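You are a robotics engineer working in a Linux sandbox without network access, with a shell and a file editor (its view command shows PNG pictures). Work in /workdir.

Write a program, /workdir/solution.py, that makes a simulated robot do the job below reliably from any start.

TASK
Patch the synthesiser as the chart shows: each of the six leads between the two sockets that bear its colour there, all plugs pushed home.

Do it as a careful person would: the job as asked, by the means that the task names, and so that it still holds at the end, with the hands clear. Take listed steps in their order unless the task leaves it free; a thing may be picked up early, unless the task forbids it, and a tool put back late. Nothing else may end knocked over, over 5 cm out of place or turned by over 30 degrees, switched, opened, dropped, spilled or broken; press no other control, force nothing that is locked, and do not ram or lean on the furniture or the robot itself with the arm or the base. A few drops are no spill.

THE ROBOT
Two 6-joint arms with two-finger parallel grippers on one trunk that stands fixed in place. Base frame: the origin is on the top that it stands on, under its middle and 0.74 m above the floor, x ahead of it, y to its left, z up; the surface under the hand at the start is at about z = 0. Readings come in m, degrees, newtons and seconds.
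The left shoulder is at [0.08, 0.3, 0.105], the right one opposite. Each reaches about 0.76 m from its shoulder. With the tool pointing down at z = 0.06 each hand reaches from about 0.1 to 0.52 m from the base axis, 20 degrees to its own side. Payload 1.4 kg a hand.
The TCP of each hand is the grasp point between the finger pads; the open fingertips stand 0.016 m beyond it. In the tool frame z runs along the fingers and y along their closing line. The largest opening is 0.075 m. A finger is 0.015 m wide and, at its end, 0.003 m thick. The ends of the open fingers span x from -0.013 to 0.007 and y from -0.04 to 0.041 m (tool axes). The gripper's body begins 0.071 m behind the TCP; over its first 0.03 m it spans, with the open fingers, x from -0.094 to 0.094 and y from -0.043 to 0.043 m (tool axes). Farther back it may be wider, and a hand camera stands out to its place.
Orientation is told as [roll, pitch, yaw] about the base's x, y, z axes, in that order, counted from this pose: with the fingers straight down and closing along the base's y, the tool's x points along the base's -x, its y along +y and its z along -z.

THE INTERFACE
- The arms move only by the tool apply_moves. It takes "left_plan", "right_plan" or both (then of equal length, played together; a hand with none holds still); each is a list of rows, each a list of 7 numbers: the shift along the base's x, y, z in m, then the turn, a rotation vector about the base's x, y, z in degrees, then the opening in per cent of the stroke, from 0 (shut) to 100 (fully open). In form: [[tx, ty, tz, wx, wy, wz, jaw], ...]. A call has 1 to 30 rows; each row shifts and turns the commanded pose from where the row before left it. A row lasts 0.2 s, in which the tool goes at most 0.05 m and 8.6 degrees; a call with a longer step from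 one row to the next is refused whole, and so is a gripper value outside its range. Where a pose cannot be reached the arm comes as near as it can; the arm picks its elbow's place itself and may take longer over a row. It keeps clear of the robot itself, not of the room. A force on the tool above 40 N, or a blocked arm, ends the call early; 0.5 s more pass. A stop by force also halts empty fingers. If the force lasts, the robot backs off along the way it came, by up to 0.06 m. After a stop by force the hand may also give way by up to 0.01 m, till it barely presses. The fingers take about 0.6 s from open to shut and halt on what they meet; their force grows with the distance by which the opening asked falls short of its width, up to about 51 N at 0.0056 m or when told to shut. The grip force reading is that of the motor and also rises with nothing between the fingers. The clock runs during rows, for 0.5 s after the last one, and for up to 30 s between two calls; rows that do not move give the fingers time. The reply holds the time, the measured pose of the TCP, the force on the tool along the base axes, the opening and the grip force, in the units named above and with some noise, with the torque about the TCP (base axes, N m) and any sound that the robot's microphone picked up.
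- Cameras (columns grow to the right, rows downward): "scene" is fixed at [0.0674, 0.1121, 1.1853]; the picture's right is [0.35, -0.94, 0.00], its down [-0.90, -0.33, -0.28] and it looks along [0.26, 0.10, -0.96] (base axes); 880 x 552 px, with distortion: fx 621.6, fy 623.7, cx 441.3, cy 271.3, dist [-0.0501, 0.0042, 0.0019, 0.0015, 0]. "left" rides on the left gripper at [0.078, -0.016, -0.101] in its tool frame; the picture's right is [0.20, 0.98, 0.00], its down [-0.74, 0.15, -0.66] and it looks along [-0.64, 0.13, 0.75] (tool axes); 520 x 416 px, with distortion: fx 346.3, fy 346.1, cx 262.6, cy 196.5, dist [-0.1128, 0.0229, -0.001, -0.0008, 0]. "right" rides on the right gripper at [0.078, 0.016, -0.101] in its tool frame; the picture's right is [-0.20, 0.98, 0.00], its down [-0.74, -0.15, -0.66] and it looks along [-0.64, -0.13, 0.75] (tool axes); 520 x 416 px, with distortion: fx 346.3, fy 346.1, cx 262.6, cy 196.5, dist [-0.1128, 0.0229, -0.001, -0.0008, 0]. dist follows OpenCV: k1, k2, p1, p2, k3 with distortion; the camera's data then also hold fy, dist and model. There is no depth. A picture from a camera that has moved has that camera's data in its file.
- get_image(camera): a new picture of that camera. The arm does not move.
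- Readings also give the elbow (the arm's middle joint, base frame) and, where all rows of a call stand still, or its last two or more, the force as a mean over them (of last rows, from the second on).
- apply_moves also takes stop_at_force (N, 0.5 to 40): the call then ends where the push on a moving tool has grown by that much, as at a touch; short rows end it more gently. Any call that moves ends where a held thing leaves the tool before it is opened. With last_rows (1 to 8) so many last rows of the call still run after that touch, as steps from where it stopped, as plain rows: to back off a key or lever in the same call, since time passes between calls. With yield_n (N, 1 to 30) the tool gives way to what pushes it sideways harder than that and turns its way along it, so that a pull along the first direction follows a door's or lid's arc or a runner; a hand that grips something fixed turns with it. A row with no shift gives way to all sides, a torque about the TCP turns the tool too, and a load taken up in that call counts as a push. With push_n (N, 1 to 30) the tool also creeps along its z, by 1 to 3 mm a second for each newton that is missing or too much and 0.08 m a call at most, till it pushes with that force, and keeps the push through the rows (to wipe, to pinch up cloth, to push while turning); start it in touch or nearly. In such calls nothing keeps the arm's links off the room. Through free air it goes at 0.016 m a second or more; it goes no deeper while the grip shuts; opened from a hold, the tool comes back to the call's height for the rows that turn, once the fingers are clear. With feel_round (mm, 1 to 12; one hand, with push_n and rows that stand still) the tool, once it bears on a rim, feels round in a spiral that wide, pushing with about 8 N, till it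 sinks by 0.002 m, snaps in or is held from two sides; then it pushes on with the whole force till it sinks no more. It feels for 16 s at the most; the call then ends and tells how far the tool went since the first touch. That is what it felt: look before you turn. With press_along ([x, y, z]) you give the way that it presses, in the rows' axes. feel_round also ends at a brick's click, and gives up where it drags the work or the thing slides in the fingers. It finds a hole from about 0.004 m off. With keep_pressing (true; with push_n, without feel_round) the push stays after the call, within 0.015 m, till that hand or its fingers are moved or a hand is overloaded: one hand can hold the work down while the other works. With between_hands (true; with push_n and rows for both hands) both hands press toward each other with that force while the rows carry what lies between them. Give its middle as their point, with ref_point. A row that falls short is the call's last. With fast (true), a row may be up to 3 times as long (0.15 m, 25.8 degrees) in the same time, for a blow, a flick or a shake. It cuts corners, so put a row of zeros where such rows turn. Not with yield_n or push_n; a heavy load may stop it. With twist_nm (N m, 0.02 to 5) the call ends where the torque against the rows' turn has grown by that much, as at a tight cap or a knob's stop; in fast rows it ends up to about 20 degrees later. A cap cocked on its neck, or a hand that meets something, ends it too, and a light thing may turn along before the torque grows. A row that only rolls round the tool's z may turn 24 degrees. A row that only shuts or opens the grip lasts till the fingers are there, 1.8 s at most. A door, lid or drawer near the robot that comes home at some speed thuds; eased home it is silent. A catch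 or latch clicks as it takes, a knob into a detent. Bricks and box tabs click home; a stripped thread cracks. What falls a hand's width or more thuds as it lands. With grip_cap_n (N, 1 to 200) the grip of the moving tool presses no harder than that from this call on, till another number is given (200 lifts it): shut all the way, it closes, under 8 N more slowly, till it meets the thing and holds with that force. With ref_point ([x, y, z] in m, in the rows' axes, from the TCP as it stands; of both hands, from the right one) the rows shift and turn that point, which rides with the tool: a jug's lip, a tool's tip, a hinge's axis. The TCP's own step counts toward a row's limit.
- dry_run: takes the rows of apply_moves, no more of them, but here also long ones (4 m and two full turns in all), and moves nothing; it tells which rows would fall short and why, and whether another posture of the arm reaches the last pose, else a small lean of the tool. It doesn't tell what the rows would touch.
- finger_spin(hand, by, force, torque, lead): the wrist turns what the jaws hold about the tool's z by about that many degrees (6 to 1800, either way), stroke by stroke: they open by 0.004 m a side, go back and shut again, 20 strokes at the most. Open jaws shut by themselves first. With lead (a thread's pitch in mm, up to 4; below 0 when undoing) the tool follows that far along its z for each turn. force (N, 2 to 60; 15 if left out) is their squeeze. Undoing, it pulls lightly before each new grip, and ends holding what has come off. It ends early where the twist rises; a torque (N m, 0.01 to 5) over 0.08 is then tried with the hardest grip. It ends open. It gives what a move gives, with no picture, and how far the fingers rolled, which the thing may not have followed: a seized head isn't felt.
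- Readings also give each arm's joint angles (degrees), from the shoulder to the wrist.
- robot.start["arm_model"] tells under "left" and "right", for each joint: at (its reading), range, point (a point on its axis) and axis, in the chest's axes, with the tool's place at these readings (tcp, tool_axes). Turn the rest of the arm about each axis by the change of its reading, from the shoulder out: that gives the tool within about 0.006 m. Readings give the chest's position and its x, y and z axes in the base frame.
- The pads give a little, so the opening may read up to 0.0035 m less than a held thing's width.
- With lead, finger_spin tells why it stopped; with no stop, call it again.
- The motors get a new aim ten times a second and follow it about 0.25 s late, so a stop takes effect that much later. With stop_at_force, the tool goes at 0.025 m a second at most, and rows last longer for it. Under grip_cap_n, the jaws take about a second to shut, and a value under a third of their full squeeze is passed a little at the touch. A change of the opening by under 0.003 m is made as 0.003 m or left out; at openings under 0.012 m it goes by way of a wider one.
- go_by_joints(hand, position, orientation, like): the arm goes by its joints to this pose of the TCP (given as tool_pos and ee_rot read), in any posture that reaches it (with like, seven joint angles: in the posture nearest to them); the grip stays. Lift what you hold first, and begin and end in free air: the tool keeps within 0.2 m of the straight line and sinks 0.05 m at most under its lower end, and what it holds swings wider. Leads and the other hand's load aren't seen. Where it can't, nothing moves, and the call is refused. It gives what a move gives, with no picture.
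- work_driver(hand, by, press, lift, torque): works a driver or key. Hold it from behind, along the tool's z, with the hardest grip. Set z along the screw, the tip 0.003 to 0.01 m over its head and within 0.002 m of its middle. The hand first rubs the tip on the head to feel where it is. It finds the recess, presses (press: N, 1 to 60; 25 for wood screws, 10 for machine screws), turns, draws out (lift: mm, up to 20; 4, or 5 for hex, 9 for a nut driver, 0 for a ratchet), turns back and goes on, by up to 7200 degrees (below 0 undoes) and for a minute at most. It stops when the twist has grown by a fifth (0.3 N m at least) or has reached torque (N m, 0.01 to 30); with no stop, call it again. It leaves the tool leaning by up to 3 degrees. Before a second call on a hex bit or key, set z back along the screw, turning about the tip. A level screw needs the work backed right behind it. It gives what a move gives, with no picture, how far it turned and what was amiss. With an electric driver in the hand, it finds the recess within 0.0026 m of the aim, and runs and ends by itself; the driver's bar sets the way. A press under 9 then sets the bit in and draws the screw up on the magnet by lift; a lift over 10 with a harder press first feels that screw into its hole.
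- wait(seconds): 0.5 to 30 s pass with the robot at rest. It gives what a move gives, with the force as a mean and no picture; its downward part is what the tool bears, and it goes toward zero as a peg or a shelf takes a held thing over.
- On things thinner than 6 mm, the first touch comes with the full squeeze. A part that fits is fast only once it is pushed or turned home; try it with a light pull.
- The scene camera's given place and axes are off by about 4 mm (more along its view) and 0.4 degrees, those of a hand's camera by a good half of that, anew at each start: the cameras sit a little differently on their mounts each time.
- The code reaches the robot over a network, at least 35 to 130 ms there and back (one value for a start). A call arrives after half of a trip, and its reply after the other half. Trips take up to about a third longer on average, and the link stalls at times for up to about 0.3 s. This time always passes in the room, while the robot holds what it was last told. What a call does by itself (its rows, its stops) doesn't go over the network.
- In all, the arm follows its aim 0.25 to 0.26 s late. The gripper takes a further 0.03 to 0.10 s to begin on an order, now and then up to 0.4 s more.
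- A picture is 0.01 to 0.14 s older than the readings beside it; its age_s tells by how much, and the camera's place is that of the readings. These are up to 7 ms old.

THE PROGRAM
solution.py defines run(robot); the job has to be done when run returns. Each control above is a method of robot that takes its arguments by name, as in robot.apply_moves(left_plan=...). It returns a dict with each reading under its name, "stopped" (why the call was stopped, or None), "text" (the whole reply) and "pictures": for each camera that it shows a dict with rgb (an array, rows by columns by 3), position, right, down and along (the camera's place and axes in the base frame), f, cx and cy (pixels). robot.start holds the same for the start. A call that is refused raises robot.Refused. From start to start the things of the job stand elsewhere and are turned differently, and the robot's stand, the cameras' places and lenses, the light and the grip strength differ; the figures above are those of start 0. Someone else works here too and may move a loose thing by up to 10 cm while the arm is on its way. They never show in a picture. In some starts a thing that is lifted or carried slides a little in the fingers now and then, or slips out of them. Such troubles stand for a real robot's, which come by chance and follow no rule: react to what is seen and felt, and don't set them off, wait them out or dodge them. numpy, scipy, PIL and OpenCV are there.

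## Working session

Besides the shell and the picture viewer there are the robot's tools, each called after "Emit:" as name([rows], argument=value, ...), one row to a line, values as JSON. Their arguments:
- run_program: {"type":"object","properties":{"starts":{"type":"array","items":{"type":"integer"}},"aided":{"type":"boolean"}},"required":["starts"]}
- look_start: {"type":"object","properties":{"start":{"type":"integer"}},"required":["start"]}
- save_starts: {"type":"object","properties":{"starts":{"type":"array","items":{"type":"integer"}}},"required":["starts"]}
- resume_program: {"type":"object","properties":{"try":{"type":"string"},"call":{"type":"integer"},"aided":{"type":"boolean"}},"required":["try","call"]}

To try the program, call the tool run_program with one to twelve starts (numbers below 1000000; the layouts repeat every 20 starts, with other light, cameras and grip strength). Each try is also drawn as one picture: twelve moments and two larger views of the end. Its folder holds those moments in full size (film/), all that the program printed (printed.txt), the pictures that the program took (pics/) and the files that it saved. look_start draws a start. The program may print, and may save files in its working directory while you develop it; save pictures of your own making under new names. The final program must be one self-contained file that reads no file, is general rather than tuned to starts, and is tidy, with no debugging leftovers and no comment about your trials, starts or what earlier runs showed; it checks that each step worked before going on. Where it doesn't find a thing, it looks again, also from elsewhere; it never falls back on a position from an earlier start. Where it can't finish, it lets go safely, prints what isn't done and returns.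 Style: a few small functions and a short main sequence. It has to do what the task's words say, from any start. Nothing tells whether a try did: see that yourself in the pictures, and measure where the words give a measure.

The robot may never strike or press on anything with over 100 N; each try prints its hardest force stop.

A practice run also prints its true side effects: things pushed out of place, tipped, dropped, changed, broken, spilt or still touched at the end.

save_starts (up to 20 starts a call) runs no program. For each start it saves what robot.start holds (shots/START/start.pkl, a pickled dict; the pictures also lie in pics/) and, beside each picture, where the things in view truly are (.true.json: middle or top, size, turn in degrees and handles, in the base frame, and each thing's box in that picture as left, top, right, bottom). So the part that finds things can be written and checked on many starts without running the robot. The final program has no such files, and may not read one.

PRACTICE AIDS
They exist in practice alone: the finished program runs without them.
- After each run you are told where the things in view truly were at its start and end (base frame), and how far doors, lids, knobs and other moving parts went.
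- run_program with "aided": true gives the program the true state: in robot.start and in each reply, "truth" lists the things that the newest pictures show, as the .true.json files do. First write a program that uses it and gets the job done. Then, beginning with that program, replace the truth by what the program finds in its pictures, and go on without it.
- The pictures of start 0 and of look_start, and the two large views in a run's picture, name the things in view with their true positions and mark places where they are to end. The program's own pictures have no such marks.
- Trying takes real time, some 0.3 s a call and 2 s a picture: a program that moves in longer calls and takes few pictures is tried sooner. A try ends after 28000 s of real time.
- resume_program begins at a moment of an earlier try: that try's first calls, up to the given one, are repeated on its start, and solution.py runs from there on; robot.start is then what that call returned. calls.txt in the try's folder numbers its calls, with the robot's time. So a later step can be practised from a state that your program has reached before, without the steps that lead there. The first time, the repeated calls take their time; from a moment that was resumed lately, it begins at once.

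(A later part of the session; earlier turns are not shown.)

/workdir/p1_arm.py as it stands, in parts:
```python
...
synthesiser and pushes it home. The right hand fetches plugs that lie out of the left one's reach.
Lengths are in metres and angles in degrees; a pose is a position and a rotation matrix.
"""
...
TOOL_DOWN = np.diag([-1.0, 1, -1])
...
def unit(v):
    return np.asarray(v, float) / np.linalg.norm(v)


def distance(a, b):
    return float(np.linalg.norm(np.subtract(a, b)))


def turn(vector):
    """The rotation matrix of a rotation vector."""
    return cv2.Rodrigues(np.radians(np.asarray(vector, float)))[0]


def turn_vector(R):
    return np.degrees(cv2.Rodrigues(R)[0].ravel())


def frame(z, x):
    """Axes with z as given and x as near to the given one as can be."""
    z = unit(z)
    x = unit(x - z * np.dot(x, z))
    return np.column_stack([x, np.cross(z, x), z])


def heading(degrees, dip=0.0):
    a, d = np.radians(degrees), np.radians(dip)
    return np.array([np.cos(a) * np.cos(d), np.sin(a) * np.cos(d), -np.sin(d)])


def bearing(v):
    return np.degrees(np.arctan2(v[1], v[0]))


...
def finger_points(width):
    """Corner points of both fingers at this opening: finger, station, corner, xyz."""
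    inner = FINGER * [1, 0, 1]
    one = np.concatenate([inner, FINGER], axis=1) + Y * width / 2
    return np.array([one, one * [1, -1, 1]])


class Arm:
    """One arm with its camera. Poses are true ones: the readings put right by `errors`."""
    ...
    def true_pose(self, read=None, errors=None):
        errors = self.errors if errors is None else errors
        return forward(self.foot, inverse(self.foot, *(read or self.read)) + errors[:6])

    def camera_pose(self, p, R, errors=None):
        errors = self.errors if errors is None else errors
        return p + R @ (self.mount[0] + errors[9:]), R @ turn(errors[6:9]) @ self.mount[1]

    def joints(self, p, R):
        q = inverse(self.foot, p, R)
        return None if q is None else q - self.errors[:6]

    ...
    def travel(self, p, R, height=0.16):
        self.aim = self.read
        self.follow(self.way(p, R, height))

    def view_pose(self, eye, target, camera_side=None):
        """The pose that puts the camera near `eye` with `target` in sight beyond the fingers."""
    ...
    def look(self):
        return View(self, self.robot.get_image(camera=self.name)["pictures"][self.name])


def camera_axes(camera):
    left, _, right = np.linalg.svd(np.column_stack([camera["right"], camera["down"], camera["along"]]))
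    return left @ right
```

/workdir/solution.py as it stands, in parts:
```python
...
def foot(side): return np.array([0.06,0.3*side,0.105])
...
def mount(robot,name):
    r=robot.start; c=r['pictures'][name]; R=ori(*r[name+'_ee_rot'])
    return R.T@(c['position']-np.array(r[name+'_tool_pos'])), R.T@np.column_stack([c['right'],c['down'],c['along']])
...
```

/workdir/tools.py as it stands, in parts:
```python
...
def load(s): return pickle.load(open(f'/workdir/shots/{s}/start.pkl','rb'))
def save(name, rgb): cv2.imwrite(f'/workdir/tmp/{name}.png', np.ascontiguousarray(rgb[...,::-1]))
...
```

View /workdir/tmp/s.png

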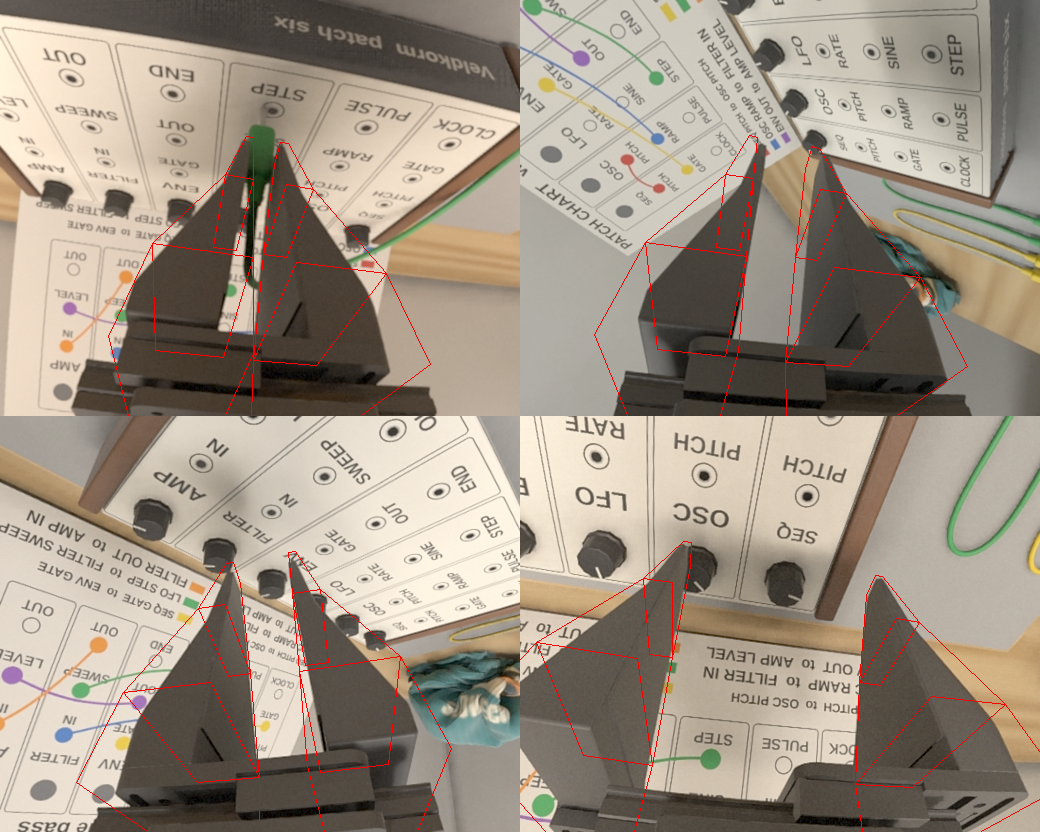

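```bash
cd /workdir && cat > p2_see.py <<'EOF'

# The synthesiser, in its own axes: from the middle of the socket grid, x away from the robot.
COLUMNS, ROWS, COLUMN_PITCH, ROW_PITCH = 6, 3, 0.046, 0.036
SOCKETS = list(itertools.product(range(COLUMNS), range(ROWS)))
PANEL_Z, BOARD_Z = 0.061, 0.009
CASE = np.array([[-0.066, -0.15], [0.105, 0.15]])
BOARD = np.array([[-0.16, -0.375], [0.14, 0.375]])
KNOB_X, KNOB_TOP = 0.083, 0.014
MAP_CORNER, MAP_SIZE, MAP_PIXEL = np.array([-0.064, -0.136, 0]), (264, 544), 0.0005
# The chart behind it shows the panel a little enlarged.
CHART_FOOT, CHART_UP, CHART_MIDDLE, CHART_SCALE = np.array([0.19, 0, -PANEL_Z]), heading(0, -60), 0.148, 1.25
WOOD_HUE = 50
# A plug, from the middle of its body: rings of (place along it, half width, squareness).
PIN_TIP, BODY_HALF, PLUG_HALF = 0.026, 0.012, 0.006
PLUG_PARTS = [[(0.012, 0.0045, 1), (0.0105, 0.006, 1), (-0.0105, 0.006, 1), (-0.012, 0.005, 1)],
              [(-0.012, 0.0046, 0), (-0.024, 0.0029, 0)],
              [(-0.024, 0.002, 0), (-0.032, 0.002, 0)]]


def blur(image, sigma):
    return cv2.GaussianBlur(image, (0, 0), sigma)


def ramp(x):
    return np.clip(0.5 + 0.5 * x, 0, 1)


def peaks(score, least, spacing):
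    """Rows and columns of the local maxima."""
    return np.argwhere((score > least) & (score == cv2.dilate(score, np.ones((spacing, spacing)))))


def refined(score, row, column):
    """The place (column, row) of a maximum to a fraction of a pixel."""
    lines = score[row, column - 1:column + 2], score[row - 1:row + 2, column]
    return [at + (a - c) / (2 * (a - 2 * b + c) - 1e-9) for at, (a, b, c) in zip((column, row), lines)]


def tint(rgb):
    """Hue and saturation of white-balanced colours as complex numbers; shade leaves them alike."""
    r, g, b = np.moveaxis(rgb, -1, 0)
    return (r - g + 1j * (r + g - 2 * b) / 3 ** 0.5) / (r + g + b + 6)


def hue_gap(a, b):
    return np.abs(np.angle(a * np.conj(b), deg=True))


class View:
    """An undistorted picture of a hand camera and where it was taken from."""

    def __init__(self, arm, camera):
        self.arm = arm
        self.K = np.array([[camera["f"], 0, camera["cx"]], [0, camera["fy"], camera["cy"]], [0, 0, 1]])
        self.size = camera["rgb"].shape[1::-1]
        maps = cv2.initUndistortRectifyMap(self.K, np.array(camera["dist"]), None, self.K, self.size, cv2.CV_32FC1)
        self.rgb = cv2.remap(camera["rgb"], *maps, cv2.INTER_CUBIC).astype(np.float32)
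        R = camera_axes(camera) @ arm.mount[1].T
        self.read = camera["position"] - R @ arm.mount[0], R
        self.place, self.axes = arm.camera_pose(*arm.true_pose(self.read))
        self.open = self.beside_fingers(arm.width)
        self.masks = {}

    def tool(self):
        offset, axes = self.arm.camera_pose(np.zeros(3), np.eye(3))
        R = self.axes @ axes.T
        return self.place - R @ offset, R

    def pixels(self, points):
        seen = (points - self.place) @ self.axes @ self.K.T
        return seen[..., :2] / np.maximum(seen[..., 2:], 1e-3)

    def at_height(self, pixel, z):
        ray = self.axes @ np.linalg.solve(self.K, np.r_[pixel, 1])
        return self.place + ray * (z - self.place[2]) / min(ray[2], -1e-3)

    def scale(self, point):
        """Pixels per metre at this point."""
        return self.K[0, 0] / max((point - self.place) @ self.axes[:, 2], 1e-3)

    def fill(self, mask, points, value):
        outline = np.clip(self.pixels(points.reshape(-1, 3)), -5000, 5000).astype(np.int32)
        cv2.fillConvexPoly(mask, cv2.convexHull(outline), value)

    def beside_fingers(self, width):
        """1 where the gripper does not hide the room."""
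        mask = np.ones(self.size[::-1], np.float32)
        p, R = self.tool()
        for finger in finger_points(width):
            for station in range(len(finger) - 1):
                self.fill(mask, p + finger[station:station + 2] @ R.T, 0)
        mask[int(0.79 * len(mask)):] = 0
        return cv2.erode(mask, np.ones((7, 7)))

    def shows(self, points):
        pixels = np.clip(self.pixels(points), 0, np.subtract(self.size, 1)).astype(int)
        inside = ((pixels > 8) & (pixels < np.subtract(self.size, 8))).all(-1)
        return inside & (self.open[pixels[..., 1], pixels[..., 0]] > 0)

    def flat(self, image, corner, across, down, size):
        """`image` as it lies on a plane; `across` and `down` are the steps of one pixel there."""
        H = self.K @ self.axes.T @ np.column_stack([across, down, corner - self.place])
        return cv2.warpPerspective(image, H, size, flags=cv2.INTER_LINEAR | cv2.WARP_INVERSE_MAP)

    def colour(self, colour):
        """How surely each pixel has this lead's colour, from 0 to 1."""
        if colour not in self.masks:
            tints = tint(blur(self.rgb, 0.7) / self.arm.white)
            woody = hue_gap(colour, np.exp(1j * np.radians(WOOD_HUE))) < 40
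            least, hues = (0.7, 12) if woody else (0.5, 24)
            mask = ramp((abs(tints) / abs(colour) - least) / 0.15) * ramp((hues - hue_gap(tints, colour)) / 3)
            self.masks[colour] = (mask * ramp((self.rgb.max(2) - 14) / 4)).astype(np.float32)
        return self.masks[colour]


def socket_place(column, row):
    return np.array([((ROWS - 1) / 2 - row) * ROW_PITCH, ((COLUMNS - 1) / 2 - column) * COLUMN_PITCH, 0])


def socket_marks(view, around):
    """Points at panel height where the picture shows a dark hole in a ring."""
    radius = np.hypot(*np.mgrid[-15:16, -15:16]) * MAP_PIXEL
    pattern = -0.9 / (1 + np.exp((radius - 0.0026) / 0.0003)) - 0.45 * np.exp(-((radius - 0.0055) / 0.0006) ** 2)
    corner, size = around - [0.17, 0.3, 0], (680, 1200)
    grey = view.flat(view.rgb.mean(2), corner, X * MAP_PIXEL, Y * MAP_PIXEL, size)
    score = cv2.matchTemplate(grey, pattern.astype(np.float32), cv2.TM_CCOEFF_NORMED)
    marks = [corner + np.r_[np.add(refined(score, row, column), 15), 0] * MAP_PIXEL
             for row, column in peaks(score[1:-1, 1:-1], 0.6, 15) + 1
             if grey[row:row + 31, column:column + 31].std() > 4]
    return np.array([mark for mark in marks if view.shows(mark)]).reshape(-1, 3)


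def lattice(marks):
    """The largest set of marks that are neighbours as sockets are: {mark's index: (column, row)}."""
    best, pitch = {}, np.array([ROW_PITCH, COLUMN_PITCH])
    for seed in range(len(marks)):
        cells, queue = {seed: (0, 0)}, [seed]
        for i in queue:
            for across, down in ((1, 0), (-1, 0), (0, 1), (0, -1)):
                misses = np.linalg.norm((marks - marks[i])[:, :2] / pitch + [down, across], axis=1)
                j, cell = misses.argmin(), (cells[i][0] + across, cells[i][1] + down)
                if misses[j] < 0.3 and j not in cells and cell not in cells.values():
                    cells[j] = cell
                    queue.append(j)
        best = max(best, cells, key=len)
    return best


def sight_grid(view, origin, whole):
    """The camera's pose in the synthesiser's axes from the socket grid, or None."""
    marks = socket_marks(view, origin)
    found = lattice(marks)
    if len(found) < 8:
        return None
    cells = np.array(list(found.values()))
    cells -= cells.min(0)
    spare = np.array([COLUMNS, ROWS]) - 1 - cells.max(0)
    if spare.min() < 0 or spare[1] > 1 or whole and spare.any():
        return None
    points, pixels = np.array([socket_place(*cell) for cell in cells]), view.pixels(marks[list(found)])
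    guess = cv2.Rodrigues(view.axes.T)[0], (view.axes.T @ (origin - view.place)).reshape(3, 1)
    _, spin, offset = cv2.solvePnP(points, pixels, view.K, None, *guess, True)
    if np.std(cv2.projectPoints(points, spin, offset, view.K, None)[0][:, 0] - pixels) > 0.25:
        return None
    axes = cv2.Rodrigues(spin)[0].T
    place = -axes @ offset.ravel()

    def doubt(shift):
        """Sockets that would be in sight but were not found, and the way from the arm's own belief."""
        unfound = np.array([socket_place(*cell) - shift for cell in SOCKETS]) - place
        return (view.shows(unfound @ axes @ view.axes.T + view.place).sum()
                + (distance(origin + place + shift, view.place) / 0.02) ** 2)

    shifts = [socket_place(*cell) - socket_place(0, 0) for cell in np.ndindex(*spare + 1)]
    return place + min(shifts, key=doubt), axes


class Synth:
    """Where the synthesiser stands, how its panel looks and which plugs are in it."""

    def __init__(self, origin):
        self.origin, self.axes = origin, np.eye(3)
        self.sightings = []              # (view, the camera's pose in the synthesiser's axes)
        self.colours = []
        self.plugged = {}                # socket: colour

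    def point(self, local):
        return self.origin + local @ self.axes.T

    def local(self, points):
        return (points - self.origin) @ self.axes

    def socket(self, socket):
        return self.point(socket_place(*socket))

    def outside(self, points, box):
        """How far points lie outside a rectangle on the table; below zero inside it."""
        xy = self.local(points)[..., :2]
        return np.maximum(box[0] - xy, xy - box[1]).max(-1)

    def ground(self, points):
        """The height of what lies under these points."""
        return np.where(self.outside(points, CASE) < 0, PANEL_Z, BOARD_Z * (self.outside(points, BOARD) < 0))

    def calibrate(self, arms):
        """Fit the synthesiser's pose and the arms' errors to all sightings of the grid."""
        usual = np.tile([2, 1, 1, 3, 1.5, 4, 0.2, 0.2, 0.2, 0.0015, 0.0015, 0.002], len(arms))
        usual, ahead = np.r_[1, 1, 0.3, 1, 30, usual], 0.135 * Z

        def adopt(x):
            x = x * usual
            self.origin, self.axes = np.r_[x[:2], PANEL_Z], turn(x[2:5])
            for arm, errors in zip(arms, x[5:].reshape(-1, 12)):
                arm.errors = errors

        def misfit(x):
            adopt(x)
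            misses = [x]
            for view, (place, axes) in self.sightings:
                p, R = view.arm.camera_pose(*view.arm.true_pose(view.read))
                misses += [(self.point(place + axes @ ahead) - p - R @ ahead) / 0.0007,
                           turn_vector(self.axes @ axes @ R.T) / 0.2]
            return np.concatenate(misses)

        start = np.concatenate([self.origin[:2], turn_vector(self.axes)] + [arm.errors for arm in arms])
        adopt(least_squares(misfit, start / usual, loss="soft_l1", f_scale=3, max_nfev=8).x)
        for view, (place, axes) in self.sightings:
            view.place, view.axes = self.point(place), self.axes @ axes

    def on_panel(self, view, image):
        return view.flat(image, self.point(MAP_CORNER), *self.axes.T[:2] * MAP_PIXEL, MAP_SIZE)

    def print_on_panel(self, view):
        """The panel's lettering from above, free of light and shade, and where it is in sight."""
        grey = self.on_panel(view, view.rgb.mean(2))
        paper = blur(cv2.dilate(grey, np.ones((15, 15))), 5)
        return grey / (paper + 1), cv2.erode(self.on_panel(view, view.open), np.ones((5, 5))) > 0.99

    def learn_panel(self, arms):
        """Make a map of the empty panel and take each camera's white from it."""
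        prints = [self.print_on_panel(view) for view, _ in self.sightings]
        weights = [seen * view.scale(self.origin) ** 4 for (_, seen), (view, _) in zip(prints, self.sightings)]
        total = sum(weights) + 1
        self.map = ((sum(w * image for w, (image, _) in zip(weights, prints)) + 1) / total).astype(np.float32)
        for arm in arms:
            white = np.median(np.concatenate([self.on_panel(view, view.rgb)[seen] for (_, seen), (view, _)
                                              in zip(prints, self.sightings) if view.arm is arm]), axis=0)
            arm.white = white / white.mean()

    def locate(self, view):
        """Put the view's pose right by the lettering between the cables; False if too little shows."""
        image, seen = self.print_on_panel(view)
        for colour in self.colours:
            seen &= self.on_panel(view, view.colour(colour)) < 0.3
        half, reach, points, matches = 14, 12, [], []
        for row, column in itertools.product(*(range(half, n - half, half) for n in image.shape)):
            patch = np.s_[row - half:row + half + 1, column - half:column + half + 1]
            top, left = max(row - half - reach, 0), max(column - half - reach, 0)
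            if not seen[patch].all() or image[patch].std() < 0.07:
                continue
            region = self.map[top:row + half + reach + 1, left:column + half + reach + 1]
            score = cv2.matchTemplate(region, image[patch], cv2.TM_CCOEFF_NORMED)
            i, j = np.unravel_index(score.argmax(), score.shape)
            if score[i, j] > 0.75 and 0 < i < score.shape[0] - 1 and 0 < j < score.shape[1] - 1:
                points.append([*np.add(refined(score, i, j), [left + half, top + half]), 0])
                matches.append([column, row, 0])
        if len(points) < 8:
            return False
        points, matches = (self.point(MAP_CORNER + np.array(a) * MAP_PIXEL) for a in (points, matches))
        pixels, place, axes = view.pixels(matches), view.place, view.axes

        def misfit(x):
            view.place, view.axes = place + x[:3] * 0.002, turn(x[3:] * 0.4) @ axes
            return np.r_[x, (view.pixels(points) - pixels).ravel() / 0.5]

        rough = least_squares(misfit, np.zeros(6), loss="soft_l1").x
        misses = misfit(least_squares(misfit, rough, loss="cauchy").x)[6:].reshape(-1, 2)
        if (np.linalg.norm(misses, axis=1) < 2).sum() >= max(8, len(points) / 2):
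            return True
        view.place, view.axes = place, axes
        return False


def read_chart(view, synth):
    """{colour: its two sockets} as the chart shows them, or None if it does not read clearly."""
    pixel, size = 0.001, (460, 300)
    across, down = -synth.axes[:, 1] * pixel, -synth.axes @ CHART_UP * pixel
    corner = synth.point(CHART_FOOT + CHART_UP * CHART_MIDDLE) - across * size[0] / 2 - down * size[1] / 2
    image = blur(view.flat(view.rgb / view.arm.white.astype(np.float32), corner, across, down, size), 2)
    seen = view.flat(view.open, corner, across, down, size) > 0.99
    tints, grey = tint(image), image.mean(2)
    strong, dark = blur(np.minimum(abs(tints), 0.3) * seen, 2), seen * (1 - grey / (blur(grey, 12) + 1))
    grid = np.array([socket_place(*socket) for socket in SOCKETS])
    knobs = grid[::ROWS] * Y + KNOB_X * X

    def spots(points, scale, *shift):
        columns, rows = (np.divide(size, 2) + shift - points[:, 1::-1] * scale / pixel).astype(int).T
        return rows, columns

    layouts = itertools.product(CHART_SCALE * np.array([0.96, 1, 1.04]), range(-40, 41, 2), range(-30, 31, 2))
    best = max(layouts, key=lambda a: strong[spots(grid, *a)].sum() + dark[spots(knobs, *a)].sum())
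    marked = {socket: value for socket, value in zip(SOCKETS, tints[spots(grid, *best)]) if abs(value) > 0.15}
    leads = {}
    for socket, value in marked.items():
        alike = [other for other in marked if hue_gap(marked[other], value) < 9]
        if len(alike) != 2:
            return None
        leads[complex(marked[alike[0]] + marked[alike[1]]) / 2] = alike
    clear = seen[spots(grid, *best)].all() and (dark[spots(knobs, *best)] > 0.2).sum() >= 3
    return leads if clear and len(leads) == 6 else None


def ring(place, half, square):
    angles = np.radians(np.arange(15, 360, 30))
    circle = np.column_stack([np.cos(angles), np.sin(angles)])
    section = np.sign(circle) * (0.5 + 0.5 * abs(circle)) if square else circle
    return np.column_stack([section * half, np.full(len(angles), place)])


PLUG_SHAPE = [np.concatenate([ring(*r) for r in part]) for part in PLUG_PARTS]


class Plug:
    """A plug's pose: the middle of its body, and axes with z toward the pin and y across a flat."""

    def __init__(self, middle, axis, flat=None):
        flat = np.cross(Z, axis) if flat is None else flat
        self.middle, self.axes = np.asarray(middle, float), frame(axis, np.cross(flat, axis))
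        self.axis = self.axes[:, 2]
        self.tip = self.middle + PIN_TIP * self.axis

    def parts(self):
        return [self.middle + part @ self.axes.T for part in PLUG_SHAPE]

    def depth(self, view, pixels):
        """How many pixels deep these pixels lie inside the plug's outline."""
        depths = []
        for part in self.parts():
            hull = cv2.convexHull(view.pixels(part).astype(np.float32))[:, 0]
            edges = np.roll(hull, -1, axis=0) - hull
            inward = edges[:, ::-1] * [-1, 1] / (np.linalg.norm(edges, axis=1, keepdims=True) + 1e-9)
            depths.append((inward @ pixels.T - (inward * hull).sum(1, keepdims=True)).min(0))
        return np.max(depths, axis=0)


class Patch:
    """The pixels of one view round a plug, to hold its outline against."""

    def __init__(self, view, colour, colours, middle):
        self.view, self.scale = view, view.scale(middle)
        centre, radius = view.pixels(middle), 0.036 * self.scale
        stride = 1 + int(radius / 60)
        low = np.clip(centre - radius, 0, view.size).astype(int)
        high = np.clip(centre + radius, 0, view.size).astype(int)
        rows, columns = np.mgrid[low[1]:high[1]:stride, low[0]:high[0]:stride].reshape(2, -1)
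        mine = view.colour(colour)[rows, columns]
        others = sum(view.colour(other)[rows, columns] for other in colours if other != colour)
        use = (mine > 0.5) | (view.open[rows, columns] > 0) & (others < 0.5)
        self.pixels, self.mine = np.column_stack([columns, rows])[use].astype(float), mine[use]
        self.full_area = 0.00036 * (self.scale / stride) ** 2

    def misfit(self, plug, softness=1.5):
        return (ramp(plug.depth(self.view, self.pixels) / softness) - self.mine) / self.full_area ** 0.5

    def match(self, plug):
        """1 where the colour fills the outline and ends there, 0 or less where it doesn't."""
        depth = plug.depth(self.view, self.pixels)
        inside, border = depth > 0.5, (depth < -1) & (depth > -1 - 0.003 * self.scale)
        if inside.sum() < 0.3 * self.full_area or not border.any():
            return 0.0
        return self.mine[inside].mean() - self.mine[border].mean()


def fit_plug(patches, plug_at, count, beliefs=lambda plug: []):
    """The plug, out of those that `plug_at` gives for `count` numbers near 0, that fits best."""
    def misfit(x, softness):
        plug = plug_at(x)
        return np.concatenate([x * 0.005, beliefs(plug)] + [patch.misfit(plug, softness) for patch in patches])

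    x = np.zeros(count)
    for softness in (4, 1.5):
        x = least_squares(lambda y: misfit(y - 10, softness), x + 10, diff_step=0.01, max_nfev=10, ftol=1e-4).x - 10
    return plug_at(x)


def fit_loose_plug(views, colour, synth, guess):
    """A lying plug's pose from one or more views, and how well the last of them bears it out."""
    patches = [Patch(view, colour, synth.colours, guess.middle) for view in views]
    angle, dip = bearing(guess.axis), np.degrees(np.arcsin(-guess.axis[2]))

    def rests(plug):
        lowest = min(plug.tip[2] - 0.002, *(plug.parts()[0][:, 2]))
        return [(lowest - synth.ground(plug.middle)) * (3 if len(views) > 1 else 50),
                plug.axis[2] * (0.02 if len(views) > 1 else 0.2)]

    plug = fit_plug(patches, lambda x: Plug(guess.middle + x[:3] * 0.002, heading(angle + 5 * x[3], dip + 5 * x[4])),
                    5, rests)
    return plug, patches[-1].match(plug)


def loose_plugs(view, colour, synth):
    """The plugs of this colour that lie in sight and are in no socket."""
    mask = (view.colour(colour) > 0.5).astype(np.uint8)
    thickness = blur(cv2.distanceTransform(mask, cv2.DIST_L2, cv2.DIST_MASK_PRECISE), 1.5)
    standing = [view.pixels(synth.socket(s) + Z * h) for s, c in synth.plugged.items() if c == colour
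                for h in (0.005, 0.015, 0.025)]
    found = []
    for row, column in sorted(peaks(thickness, 1.2, 7), key=lambda at: -thickness[tuple(at)])[:25]:
        pixel = np.array([column, row], float)
        for level in (PANEL_Z, BOARD_Z, 0):
            middle = view.at_height(pixel, level + PLUG_HALF)
            if synth.ground(middle) >= level:
                break
        size = view.scale(middle) * PLUG_HALF
        behind = synth.local(middle) - CHART_FOOT
        if (not 0.45 < thickness[row, column] / size < 1.5 or distance(middle, view.place) > 0.65
                or behind[0] > 0 and abs(behind[1]) < 0.24
                or any(distance(pixel, spot) < 1.3 * size for spot in standing)
                or any(distance(middle, plug.middle) < 0.012 for plug in found)):
            continue
        patch = Patch(view, colour, synth.colours, middle)
        guesses = sorted((Plug(middle, heading(angle)) for angle in range(0, 360, 20)),
                         key=lambda plug: np.square(patch.misfit(plug)).sum())
        if patch.match(guesses[0]) < 0.3:
            continue
        turned = next(guess for guess in guesses if guess.axis @ guesses[0].axis < -0.7)
        plug, match = min((fit_loose_plug([view], colour, synth, guess) for guess in (guesses[0], turned)),
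                          key=lambda fit: np.square(patch.misfit(fit[0])).sum())
        if match > 0.6 and all(distance(plug.middle, other.middle) > 0.009 for other in found):
            found.append(plug)
    return found


def held_plug(view, colour, synth, angle):
    """The pose, in tool axes, of the plug in the fingers, expected at this angle to them."""
    p, R = view.tool()

    def in_hand(x):
        return Plug(x[:3] * 0.001, turn(X * x[4] * 0.5) @ turn(Y * (angle + 4 * x[3])) @ Z, Y)

    def in_room(x):
        plug = in_hand(x)
        return Plug(p + R @ plug.middle, R @ plug.axis, R[:, 1])

    patch = Patch(view, colour, synth.colours, p)
    plug = fit_plug([patch], in_room, 5)
    return Plug((plug.middle - p) @ R, plug.axis @ R, Y), patch.match(plug)

EOF
cat > dev.py <<'EOF'

# ---- development hooks (never part of the final file)
import pickle as _pk, time as _tm
np.set_printoptions(precision=4,suppress=True,linewidth=200)
LOG=[]; TAG=['']
_look=Arm.look
def _devlook(self):
    r=self.robot.get_image(camera=self.name); pic=r['pictures'][self.name]
    v=View(self,pic); v.truth=r.get('truth'); v.n=len(LOG)
    import sys
    LOG.append(dict(cam=self.name,pic={**pic,'rgb':cv2.imencode('.png',pic['rgb'])[1]},width=self.width,errors=self.errors.copy(),white=self.white.copy(),truth=v.truth,tag=sys._getframe(1).f_code.co_name,mount=self.mount,foot=self.foot))
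    return v
Arm.look=_devlook
def dump(**kw): _pk.dump(dict(log=LOG,**kw),open('log.pkl','wb'))
EOF
cat > e10.py <<'EOF'
def survey_panel(arm, arms, synth):
    sign = np.sign(arm.foot[1])
    wanted = 7 if sign > 0 else 5
    toward = unit((arm.foot - synth.origin) * [1, 1, 0])
    spots = ([((-0.06, 0.05, 0.33), 100), ((-0.05, 0.1, 0.22), 100), ((-0.1, -0.02, 0.22), 50), ((-0.13, 0.03, 0.2), None),
              ((-0.1, 0.08, 0.22), -50), ((-0.04, -0.08, 0.22), -100), ((-0.05, 0.04, 0.26), -100), ((-0.1,0,0.35),-100), ((-0.1,0,0.3),60)] if sign > 0 else
             [((-0.05, -0.17, 0.3), 100), ((-0.1, -0.16, 0.22), 50), ((0.0, -0.22, 0.2), None), ((-0.02, -0.17, 0.22), -50),
              ((-0.08, -0.16, 0.27), -100), ((-0.12,-0.1,0.3),100), ((-0.05,-0.12,0.3),-100)])
    count = 0
    for eye, roll in spots:
        target = synth.origin + [0, 0.03 * min(sign, 0), 0]
        pose=arm.view_pose(synth.origin + eye, target, roll)
        arm.travel(*pose)
        view = arm.look()
        sighting = sight_grid(view, synth.origin, not synth.sightings)
        print(arm.name, view.n, arm.joints(*pose).round(), pose[0], view.place-synth.origin, None if sighting is None else (synth.point(sighting[0])-view.place))
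        if sighting:
            if not synth.sightings:
                synth.origin = np.r_[(view.place - sighting[0])[:2], PANEL_Z]
            synth.sightings.append((view, sighting))
            synth.calibrate(arms)
            count += 1
            if count == wanted:
                return
def run(robot):
    t=_tm.time()
    L,R=arms=Arm(robot,'left'),Arm(robot,'right')
    synth=Synth(np.array([0.33,0.19,PANEL_Z]))
    survey_panel(L,arms,synth); print(_tm.time()-t)
    for eye,roll in (((-0.1,0,0.17),None),((-0.08,0.1,0.22),60),((-0.08,-0.05,0.25),-70)):
        L.travel(*L.view_pose(synth.origin+eye,synth.point(CHART_FOOT+CHART_UP*0.16),roll)); v=L.look(); print(v.n,read_chart(v,synth))
    for tg,roll in (((-0.05,0.27),100),((-0.05,0.27),-100),((-0.08,-0.25),-100),((-0.08,-0.25),100)):
        tg=np.r_[synth.origin[:2]+tg,0]; L.travel(*L.view_pose(tg+Z*0.35,tg,roll)); v=L.look(); print(v.n,v.place-tg)
    L.travel(np.array([0.22,0.45,0.22]),turn(Z*45)@turn(-Y*30)@TOOL_DOWN)
    survey_panel(R,arms,synth); synth.learn_panel(arms); print(_tm.time()-t)
    for tg,roll in (((0.43,-0.18),-100),((0.43,-0.4),-100),((0.43,-0.4),100),((0.43,-0.18),100)):
        tg=np.r_[tg,0]; R.travel(*R.view_pose(tg+Z*0.35,tg,roll)); v=R.look(); print(v.n,v.place-tg)
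    print(L.errors,R.errors,synth.origin,turn_vector(synth.axes),L.white,R.white,_tm.time()-t)
    dump(origin=synth.origin,axes=synth.axes,map=synth.map,errors={a.name:a.errors for a in arms},white={a.name:a.white for a in arms})
EOF
cat > build.sh <<'EOF'
#!/bin/bash
cd /workdir; cat p1_arm.py p2_see.py "$@" > solution.py; python3 -c "import solution"
EOF
chmod +x build.sh; ./build.sh dev.py e10.py
```

```text
(no output)
```

Emit:
run_program(starts=[8,14], aided=true)

```text
start 8: the program ran to its end; ended at 146 s after 55 calls; force stops 0; side effects: none; picture: runs/014_start8/film.png
truly, at the start (base frame, m): red lead middle [0.55, -0.231, 0.004]; red plug middle [0.442, -0.244, 0.006], turned 105.0 degrees; red plug middle [0.453, -0.278, 0.007], turned 107.0 degrees; yellow lead middle [0.31, 0.45, 0.012]; yellow plug middle [0.203, 0.433, 0.015], turned 90.0 degrees; blue lead middle [0.45, -0.272, 0.003]; blue plug middle [0.342, -0.272, 0.006], turned 98.0 degrees; blue plug middle [0.347, -0.306, 0.006], turned 99.0 degrees; green lead middle [0.31, 0.38, 0.012]; green plug middle [0.203, 0.397, 0.015], turned 90.0 degrees; green plug middle [0.203, 0.363, 0.015], turned 90.0 degrees; purple lead middle [0.6, -0.446, 0.003]; purple plug middle [0.512, -0.382, 0.006], turned 64.0 degrees; purple plug middle [0.496, -0.414, 0.006], turned 63.0 degrees; orange lead middle [0.31, -0.08, 0.012]; orange plug middle [0.203, -0.063, 0.015], turned 90.0 degrees
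truly, at the end (base frame, m): red lead middle [0.55, -0.231, 0.004]; red plug middle [0.442, -0.244, 0.006], turned 105.0 degrees; red plug middle [0.453, -0.278, 0.007], turned 107.0 degrees; yellow lead middle [0.31, 0.45, 0.012]; yellow plug middle [0.203, 0.433, 0.015], turned 90.0 degrees; blue lead middle [0.45, -0.272, 0.003]; blue plug middle [0.342, -0.272, 0.006], turned 98.0 degrees; blue plug middle [0.347, -0.306, 0.006], turned 99.0 degrees; green lead middle [0.31, 0.38, 0.012]; green plug middle [0.203, 0.397, 0.015], turned 90.0 degrees; green plug middle [0.203, 0.363, 0.015], turned 90.0 degrees; purple lead middle [0.6, -0.446, 0.003]; purple plug middle [0.512, -0.382, 0.006], turned 64.0 degrees; purple plug middle [0.496, -0.414, 0.006], turned 63.0 degrees; orange lead middle [0.31, -0.08, 0.012]; orange plug middle [0.203, -0.063, 0.015], turned 90.0 degrees
left 0 [-56. -27.  22.  81.  33. 101.] [0.2801 0.2115 0.2334] [-0.0654  0.0556  0.3051] None
left 1 [-41. -33.  38.  61.  19. 100.] [0.2968 0.2235 0.1607] [-0.05    0.0995  0.223 ] [ 0.0133  0.0556 -0.0066]
left 2 [-77.  12.  19.  81.  47.  51.] [0.2603 0.1142 0.1426] [-0.102  -0.0103  0.2094] [-0.0027 -0.0001 -0.0008]
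left 3 [-42.   4.   1.  81.   7.  -2.] [0.2606 0.1491 0.1555] [-0.1301  0.0292  0.1984] [-0.0007 -0.0003  0.0003]
left 4 [ 17. -22.  42.  61. -53. -50.] [0.2628 0.1932 0.1599] [-0.0997  0.0775  0.2196] [ 0.0015  0.0004 -0.0005]
left 5 [ -27.  -11.   15.   69.   -5. -100.] [0.2904 0.121  0.1606] [-0.0414 -0.0772  0.2205] [0.0009 0.0012 0.0005]
left 6 [   4.  -33.   38.   59.  -37. -100.] [0.2779 0.1744 0.1873] [-0.0494  0.0372  0.2584] [-0.0009 -0.0005 -0.0001]
left 7 [ -10.  -31.   11.   80.  -25. -100.] [0.2419 0.1555 0.2809] [-0.0987  0.0013  0.3516] [-0.      0.0015  0.0004]
31.01858401298523
8 None
9 None
10 None
11 [-0.013  -0.0017  0.3099]
12 [-0.0016 -0.0003  0.3445]
13 [0.0004 0.0031 0.3505]
14 [-0.0121  0.0264  0.3218]
right 15 [ 31.  -3.  15.  46.  44. 100.] [0.2843 0.0151 0.2321] [-0.0485 -0.1703  0.2999] [ 0.0048 -0.001  -0.0095]
right 16 [41. 12. -2. 54. 33. 50.] [0.2692 0.0357 0.1732] [-0.1005 -0.1609  0.2211] [-0.0008 -0.0006 -0.0017]
right 17 [ 54.  28. -37.  81.  10. -41.] [0.3043 0.0248 0.1701] [-0.0059 -0.2223  0.1961] [ 0.0016  0.0007 -0.0001]
right 18 [ 68.  31. -38.  81. -11. -50.] [0.2893 0.0544 0.1722] [-0.0219 -0.1698  0.2204] [ 0.0004  0.0009 -0.0014]
right 19 [  85.   -3.   18.   42.  -41. -100.] [0.2456 0.0383 0.2071] [-0.0788 -0.1585  0.2662] [ 0.0008 -0.0012 -0.0031]
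92.90190625190735
20 [-0.0105 -0.0029  0.3443]
21 [-0.0076  0.0018  0.3419]
22 [ 0.0004 -0.0012  0.3464]
23 [-0.0011 -0.0033  0.3533]
[-1.1321  0.3363  0.0595  2.8464  1.4    -3.4091 -0.1466 -0.2047  0.0099 -0.0024 -0.0002  0.0024] [-1.1041  0.7381  0.493   4.076   0.4131 -3.749  -0.0487 -0.1563 -0.0111  0.0007  0.0001 -0.0007] [0.3048 0.1371 0.061 ] [ 0.2762  0.5826 -0.4528] [1.0755 1.0244 0.9   ] [1.0679 1.0269 0.9052] 107.50052070617676

start 14: the program ran to its end; ended at 141 s after 53 calls; force stops 0; side effects: none; picture: runs/014_start14/film.png
truly, at the start (base frame, m): red lead middle [0.489, -0.21, 0.003]; red plug middle [0.382, -0.192, 0.006], turned 90.0 degrees; red plug middle [0.382, -0.227, 0.006], turned 90.0 degrees; yellow lead middle [0.323, 0.496, 0.012]; yellow plug middle [0.215, 0.513, 0.015], turned 91.0 degrees; yellow plug middle [0.216, 0.478, 0.015], turned 91.0 degrees; blue lead middle [0.514, -0.277, 0.003]; blue plug middle [0.407, -0.259, 0.006], turned 89.0 degrees; blue plug middle [0.407, -0.294, 0.006], turned 89.0 degrees; green lead middle [0.324, 0.426, 0.012]; green plug middle [0.216, 0.443, 0.015], turned 91.0 degrees; green plug middle [0.217, 0.408, 0.015], turned 91.0 degrees; purple lead middle [0.526, -0.358, 0.003]; purple plug middle [0.418, -0.351, 0.006], turned 96.0 degrees; purple plug middle [0.422, -0.386, 0.006], turned 96.0 degrees; orange plug middle [0.222, -0.052, 0.015], turned 91.0 degrees
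truly, at the end (base frame, m): red lead middle [0.489, -0.21, 0.003]; red plug middle [0.382, -0.192, 0.006], turned 90.0 degrees; red plug middle [0.382, -0.227, 0.006], turned 90.0 degrees; yellow lead middle [0.323, 0.496, 0.012]; yellow plug middle [0.215, 0.513, 0.015], turned 91.0 degrees; yellow plug middle [0.216, 0.478, 0.015], turned 91.0 degrees; blue lead middle [0.514, -0.277, 0.003]; blue plug middle [0.407, -0.259, 0.006], turned 89.0 degrees; blue plug middle [0.407, -0.294, 0.006], turned 89.0 degrees; green lead middle [0.324, 0.426, 0.012]; green plug middle [0.216, 0.443, 0.015], turned 91.0 degrees; green plug middle [0.217, 0.408, 0.015], turned 91.0 degrees; purple lead middle [0.526, -0.358, 0.003]; purple plug middle [0.418, -0.351, 0.006], turned 96.0 degrees; purple plug middle [0.422, -0.386, 0.006], turned 96.0 degrees; orange lead middle [0.329, -0.034, 0.012]
left 0 [-56. -27.  22.  81.  33. 101.] [0.2802 0.2115 0.2336] [-0.0645  0.0544  0.3056] [-0.0056 -0.0017  0.0019]
left 1 [-40. -31.  37.  60.  18. 100.] [0.3018 0.2221 0.161 ] [-0.0501  0.1006  0.2218] [-0.     -0.0031  0.0023]
left 2 [-66.   6.  21.  80.  45.  50.] [0.2847 0.1675 0.152 ] [-0.1004 -0.0165  0.2203] [-0.0026 -0.0003 -0.0029]
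left 3 [-26.   1.   3.  81.   2.  -0.] [0.2902 0.1983 0.1553] [-0.1303  0.0288  0.199 ] [-0.0004 -0.0008 -0.0001]
left 4 [ 30. -14.  40.  67. -55. -50.] [0.286  0.2403 0.1567] [-0.0975  0.0791  0.2212] [-0.0009  0.0001 -0.0003]
left 5 [ -15.  -14.   20.   69.   -6. -100.] [0.3137 0.1702 0.1584] [-0.0394 -0.0786  0.2206] [0.0012 0.001  0.0008]
left 6 [  17.  -29.   37.   63.  -39. -100.] [0.3008 0.2212 0.1841] [-0.0494  0.0381  0.2607] [ 0.0003 -0.0003 -0.    ]
28.29602575302124
7 None
8 None
9 None
10 [-0.01   -0.0079  0.3269]
11 [-0.0004  0.0017  0.3508]
12 [0.0019 0.0015 0.3491]
13 [-0.0105  0.02    0.3303]
right 14 [ 35.   9.   2.  46.  42. 100.] [0.3107 0.0634 0.2323] [-0.0493 -0.1697  0.2972] [ 0.0302 -0.0001 -0.0039]
right 15 [ 44.  20. -10.  51.  32.  50.] [0.2947 0.0805 0.1724] [-0.0993 -0.1613  0.2238] [ 0.0004 -0.0009  0.0004]
right 16 [ 59.  37. -48.  81.   3. -56.] [0.3251 0.0683 0.1695] [-0.0067 -0.2206  0.1906] [ 0.0026  0.0015 -0.0001]
right 17 [ 68.  41. -51.  81. -12. -52.] [0.3067 0.0932 0.1611] [-0.0401 -0.1861  0.2043] [0.0006 0.0004 0.0005]
right 18 [  83.   13.   -3.   52.  -40. -100.] [0.2712 0.0836 0.2079] [-0.0787 -0.1573  0.2664] [ 0.0007 -0.0007  0.0005]
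87.04942154884338
19 [-0.0263 -0.0053  0.3355]
20 [-0.0171  0.006   0.3307]
21 [0.0001 0.0003 0.3465]
22 [-0.0003 -0.0011  0.3496]
[-1.6878  0.3131 -0.1948  0.2625  0.8421  1.3559  0.03    0.0555  0.0463 -0.0007 -0.0011 -0.    ] [-2.1394  0.4146  0.5647  3.215   0.9154  5.4037 -0.0552 -0.082   0.0572  0.0002 -0.0012 -0.0008] [0.3305 0.1818 0.061 ] [-0.0778  0.6593 -0.7764] [1.0967 1.0215 0.8818] [1.1021 1.022  0.8759] 101.06548929214478
```

```bash
cd /workdir && cat >> tools.py <<'EOF'
def devlog(n,k=-1):
    D=pickle.load(open(sorted(glob.glob(f'/workdir/runs/{n}*'))[k]+'/log.pkl','rb'))
    for e in D['log']: e['pic']['rgb']=cv2.imdecode(e['pic']['rgb'],1)
    return D
def label(im,t):
    im=np.ascontiguousarray(np.clip(im,0,255).astype(np.uint8)); cv2.putText(im,str(t),(4,18),0,0.6,(255,0,0),2); return im
def small(im,f): return cv2.resize(im,None,fx=f,fy=f,interpolation=cv2.INTER_AREA if f<1 else cv2.INTER_CUBIC)
EOF
python3 -c "
from tools import *
D=devlog('014',1)
save('s',grid([label(small(e['pic']['rgb'],0.6),i) for i,e in enumerate(D['log']) if i in (0,1,8,9,10,11,12,13,14,15,17,20,21,22,23)]+[small(np.clip(D['map'].T*230,0,255).astype(np.uint8),0.55)],4))"
```

```text
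(no output)
```

View /workdir/tmp/s.png

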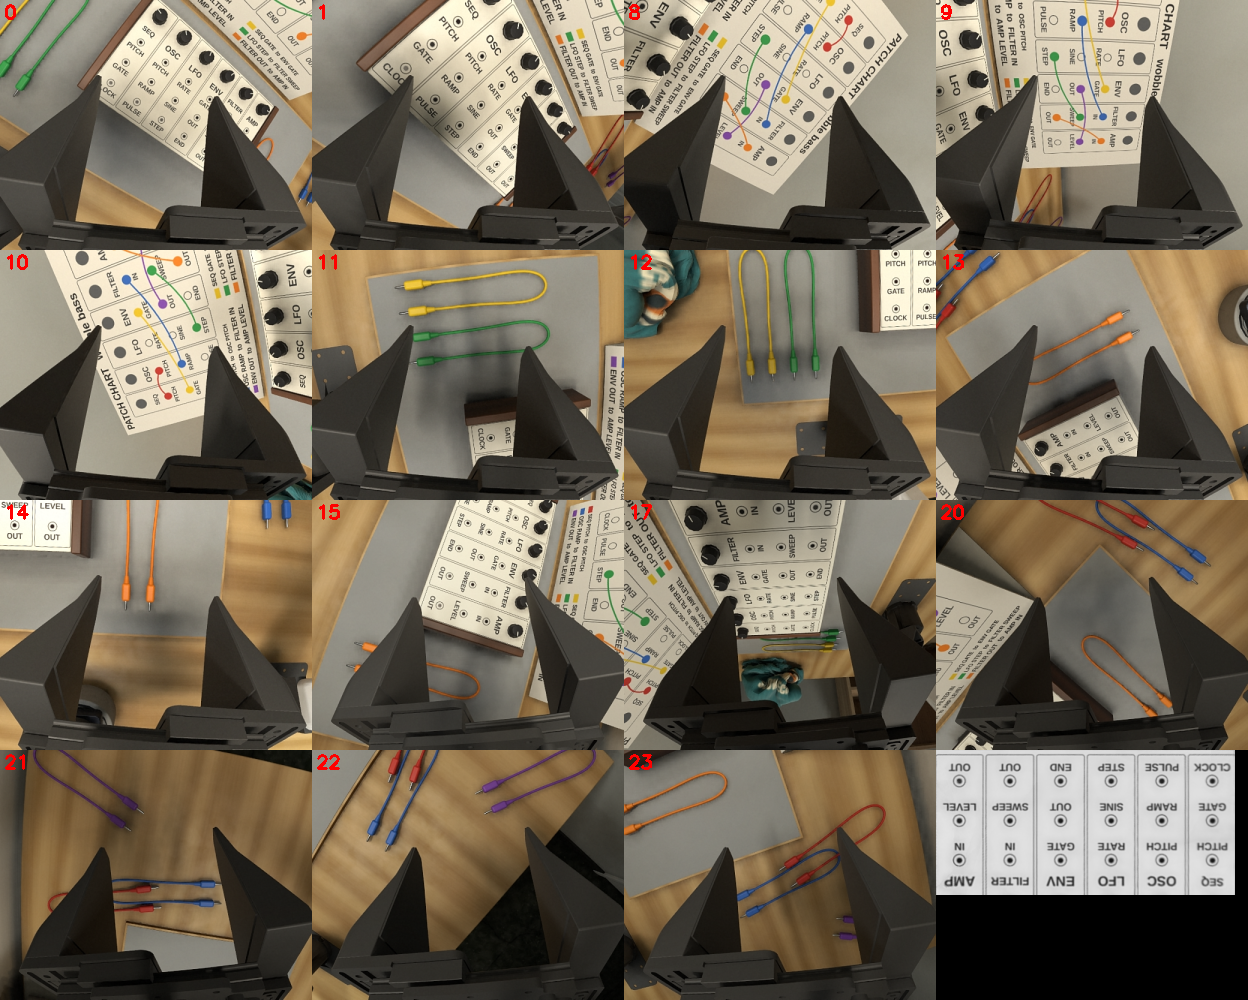

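```bash
cd /workdir && python3 - <<'EOF'
s=open('p2_see.py').read()
old=s[s.index('def read_chart'):s.index('    tints, grey = tint(image)')]
new='''def read_chart(views, synth):
    """{colour: its two sockets} as the chart shows them, or None if it does not read clearly."""
    pixel, size = 0.001, (460, 300)
    across, down = -synth.axes[:, 1] * pixel, -synth.axes @ CHART_UP * pixel
    corner = synth.point(CHART_FOOT + CHART_UP * CHART_MIDDLE) - across * size[0] / 2 - down * size[1] / 2
    image, seen = np.zeros((*size[::-1], 3)), np.zeros(size[::-1], bool)
    for view in views:
        fresh = ~seen & (view.flat(cv2.erode(view.open, np.ones((9, 9))), corner, across, down, size) > 0.99)
        image[fresh] = view.flat(view.rgb, corner, across, down, size)[fresh] / view.arm.white
        seen |= fresh
    image = blur(image, 2)
'''
s=s.replace(old,new); open('p2_see.py','w').write(s)
EOF
cat > off.py <<'EOF'
import time,sys
exec(open('/workdir/p1_arm.py').read()); exec(open('/workdir/p2_see.py').read())
import tools as T
np.set_printoptions(precision=4,suppress=True,linewidth=200)
def mkview(e,D=None):
    a=Arm.__new__(Arm); a.name=e['cam']; a.foot=e['foot']; a.mount=e['mount']; a.width=e['width']
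    a.errors=D['errors'][a.name] if D else e['errors']; a.white=D['white'][a.name] if D else e['white']
    v=View(a,e['pic']); v.truth=e['truth']; return v
def mksynth(D):
    s=Synth(D['origin']); s.axes=D['axes']; s.map=D['map']; s.colours=list(D.get('colours',[])); return s
def cname(c):
    h=np.angle(c,deg=True)%360
    return min({'red':25,'orange':52,'yellow':78,'green':170,'blue':245,'purple':305}.items(),key=lambda kv:abs(kv[1]-h))[0]
def draw(view,plugs,im=None,f=1):
    im=np.clip(255*(np.clip(view.rgb,0,255)/255)**0.7,0,255).astype(np.uint8) if im is None else im
    if f!=1: im=T.small(im,f)
    for p in plugs:
        for part in p.parts():
            h=cv2.convexHull((((view.pixels(part)+0.5)*f-0.5)*16).astype(np.int32)); cv2.polylines(im,[h],True,(255,255,255),1,cv2.LINE_AA,4)
        cv2.circle(im,tuple(((view.pixels(p.tip)+0.5)*f-0.5).astype(int).tolist()),2,(255,0,255),-1)
    return im
EOF
cat > t4.py <<'EOF'
from off import *
for k in (1,0):
    D=T.devlog('014',k); synth=mksynth(D); V=[mkview(e,D) for e in D['log']]; o=k
    t=time.time(); leads=read_chart(V[7+o:10+o],synth); print(time.time()-t,{cname(c):(round(np.angle(c,deg=True)),round(abs(c),2),s) for c,s in leads.items()})
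    synth.colours=list(leads); ims=[]
    truth={}
    for v in V:
        for x in v.truth:
            if 'plug' in x['name']: truth[tuple(x['centre'])]=x
    for v in V[10+o:14+o]+V[-4:]:
        t=time.time(); P=[]
        for c in leads:
            for p in loose_plugs(v,c,synth):
                P.append(p); tr=min(truth,key=lambda q:distance(q,p.middle))
                print('  ',cname(c),truth[tr]['name'],((p.middle+0.001*p.axis-tr)*1000).round(1),round((bearing(p.axis)-90-truth[tr]['yaw']+180)%360-180),round(np.degrees(np.arcsin(-p.axis[2]))),round(Patch(v,c,synth.colours,p.middle).match(p),2))
        print(round(time.time()-t,1)); ims.append(draw(v,P))
    if k==1: T.save('s',T.grid([i[:330] for i in ims],3))
EOF
python3 t4.py
```

```text
Traceback (most recent call last):
  File "/workdir/t4.py", line 4, in <module>
    t=time.time(); leads=read_chart(V[7+o:10+o],synth); print(time.time()-t,{cname(c):(round(np.angle(c,deg=True)),round(abs(c),2),s) for c,s in leads.items()})
                                                                                                                                                 ^^^^^^^^^^^
AttributeError: 'NoneType' object has no attribute 'items'
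```

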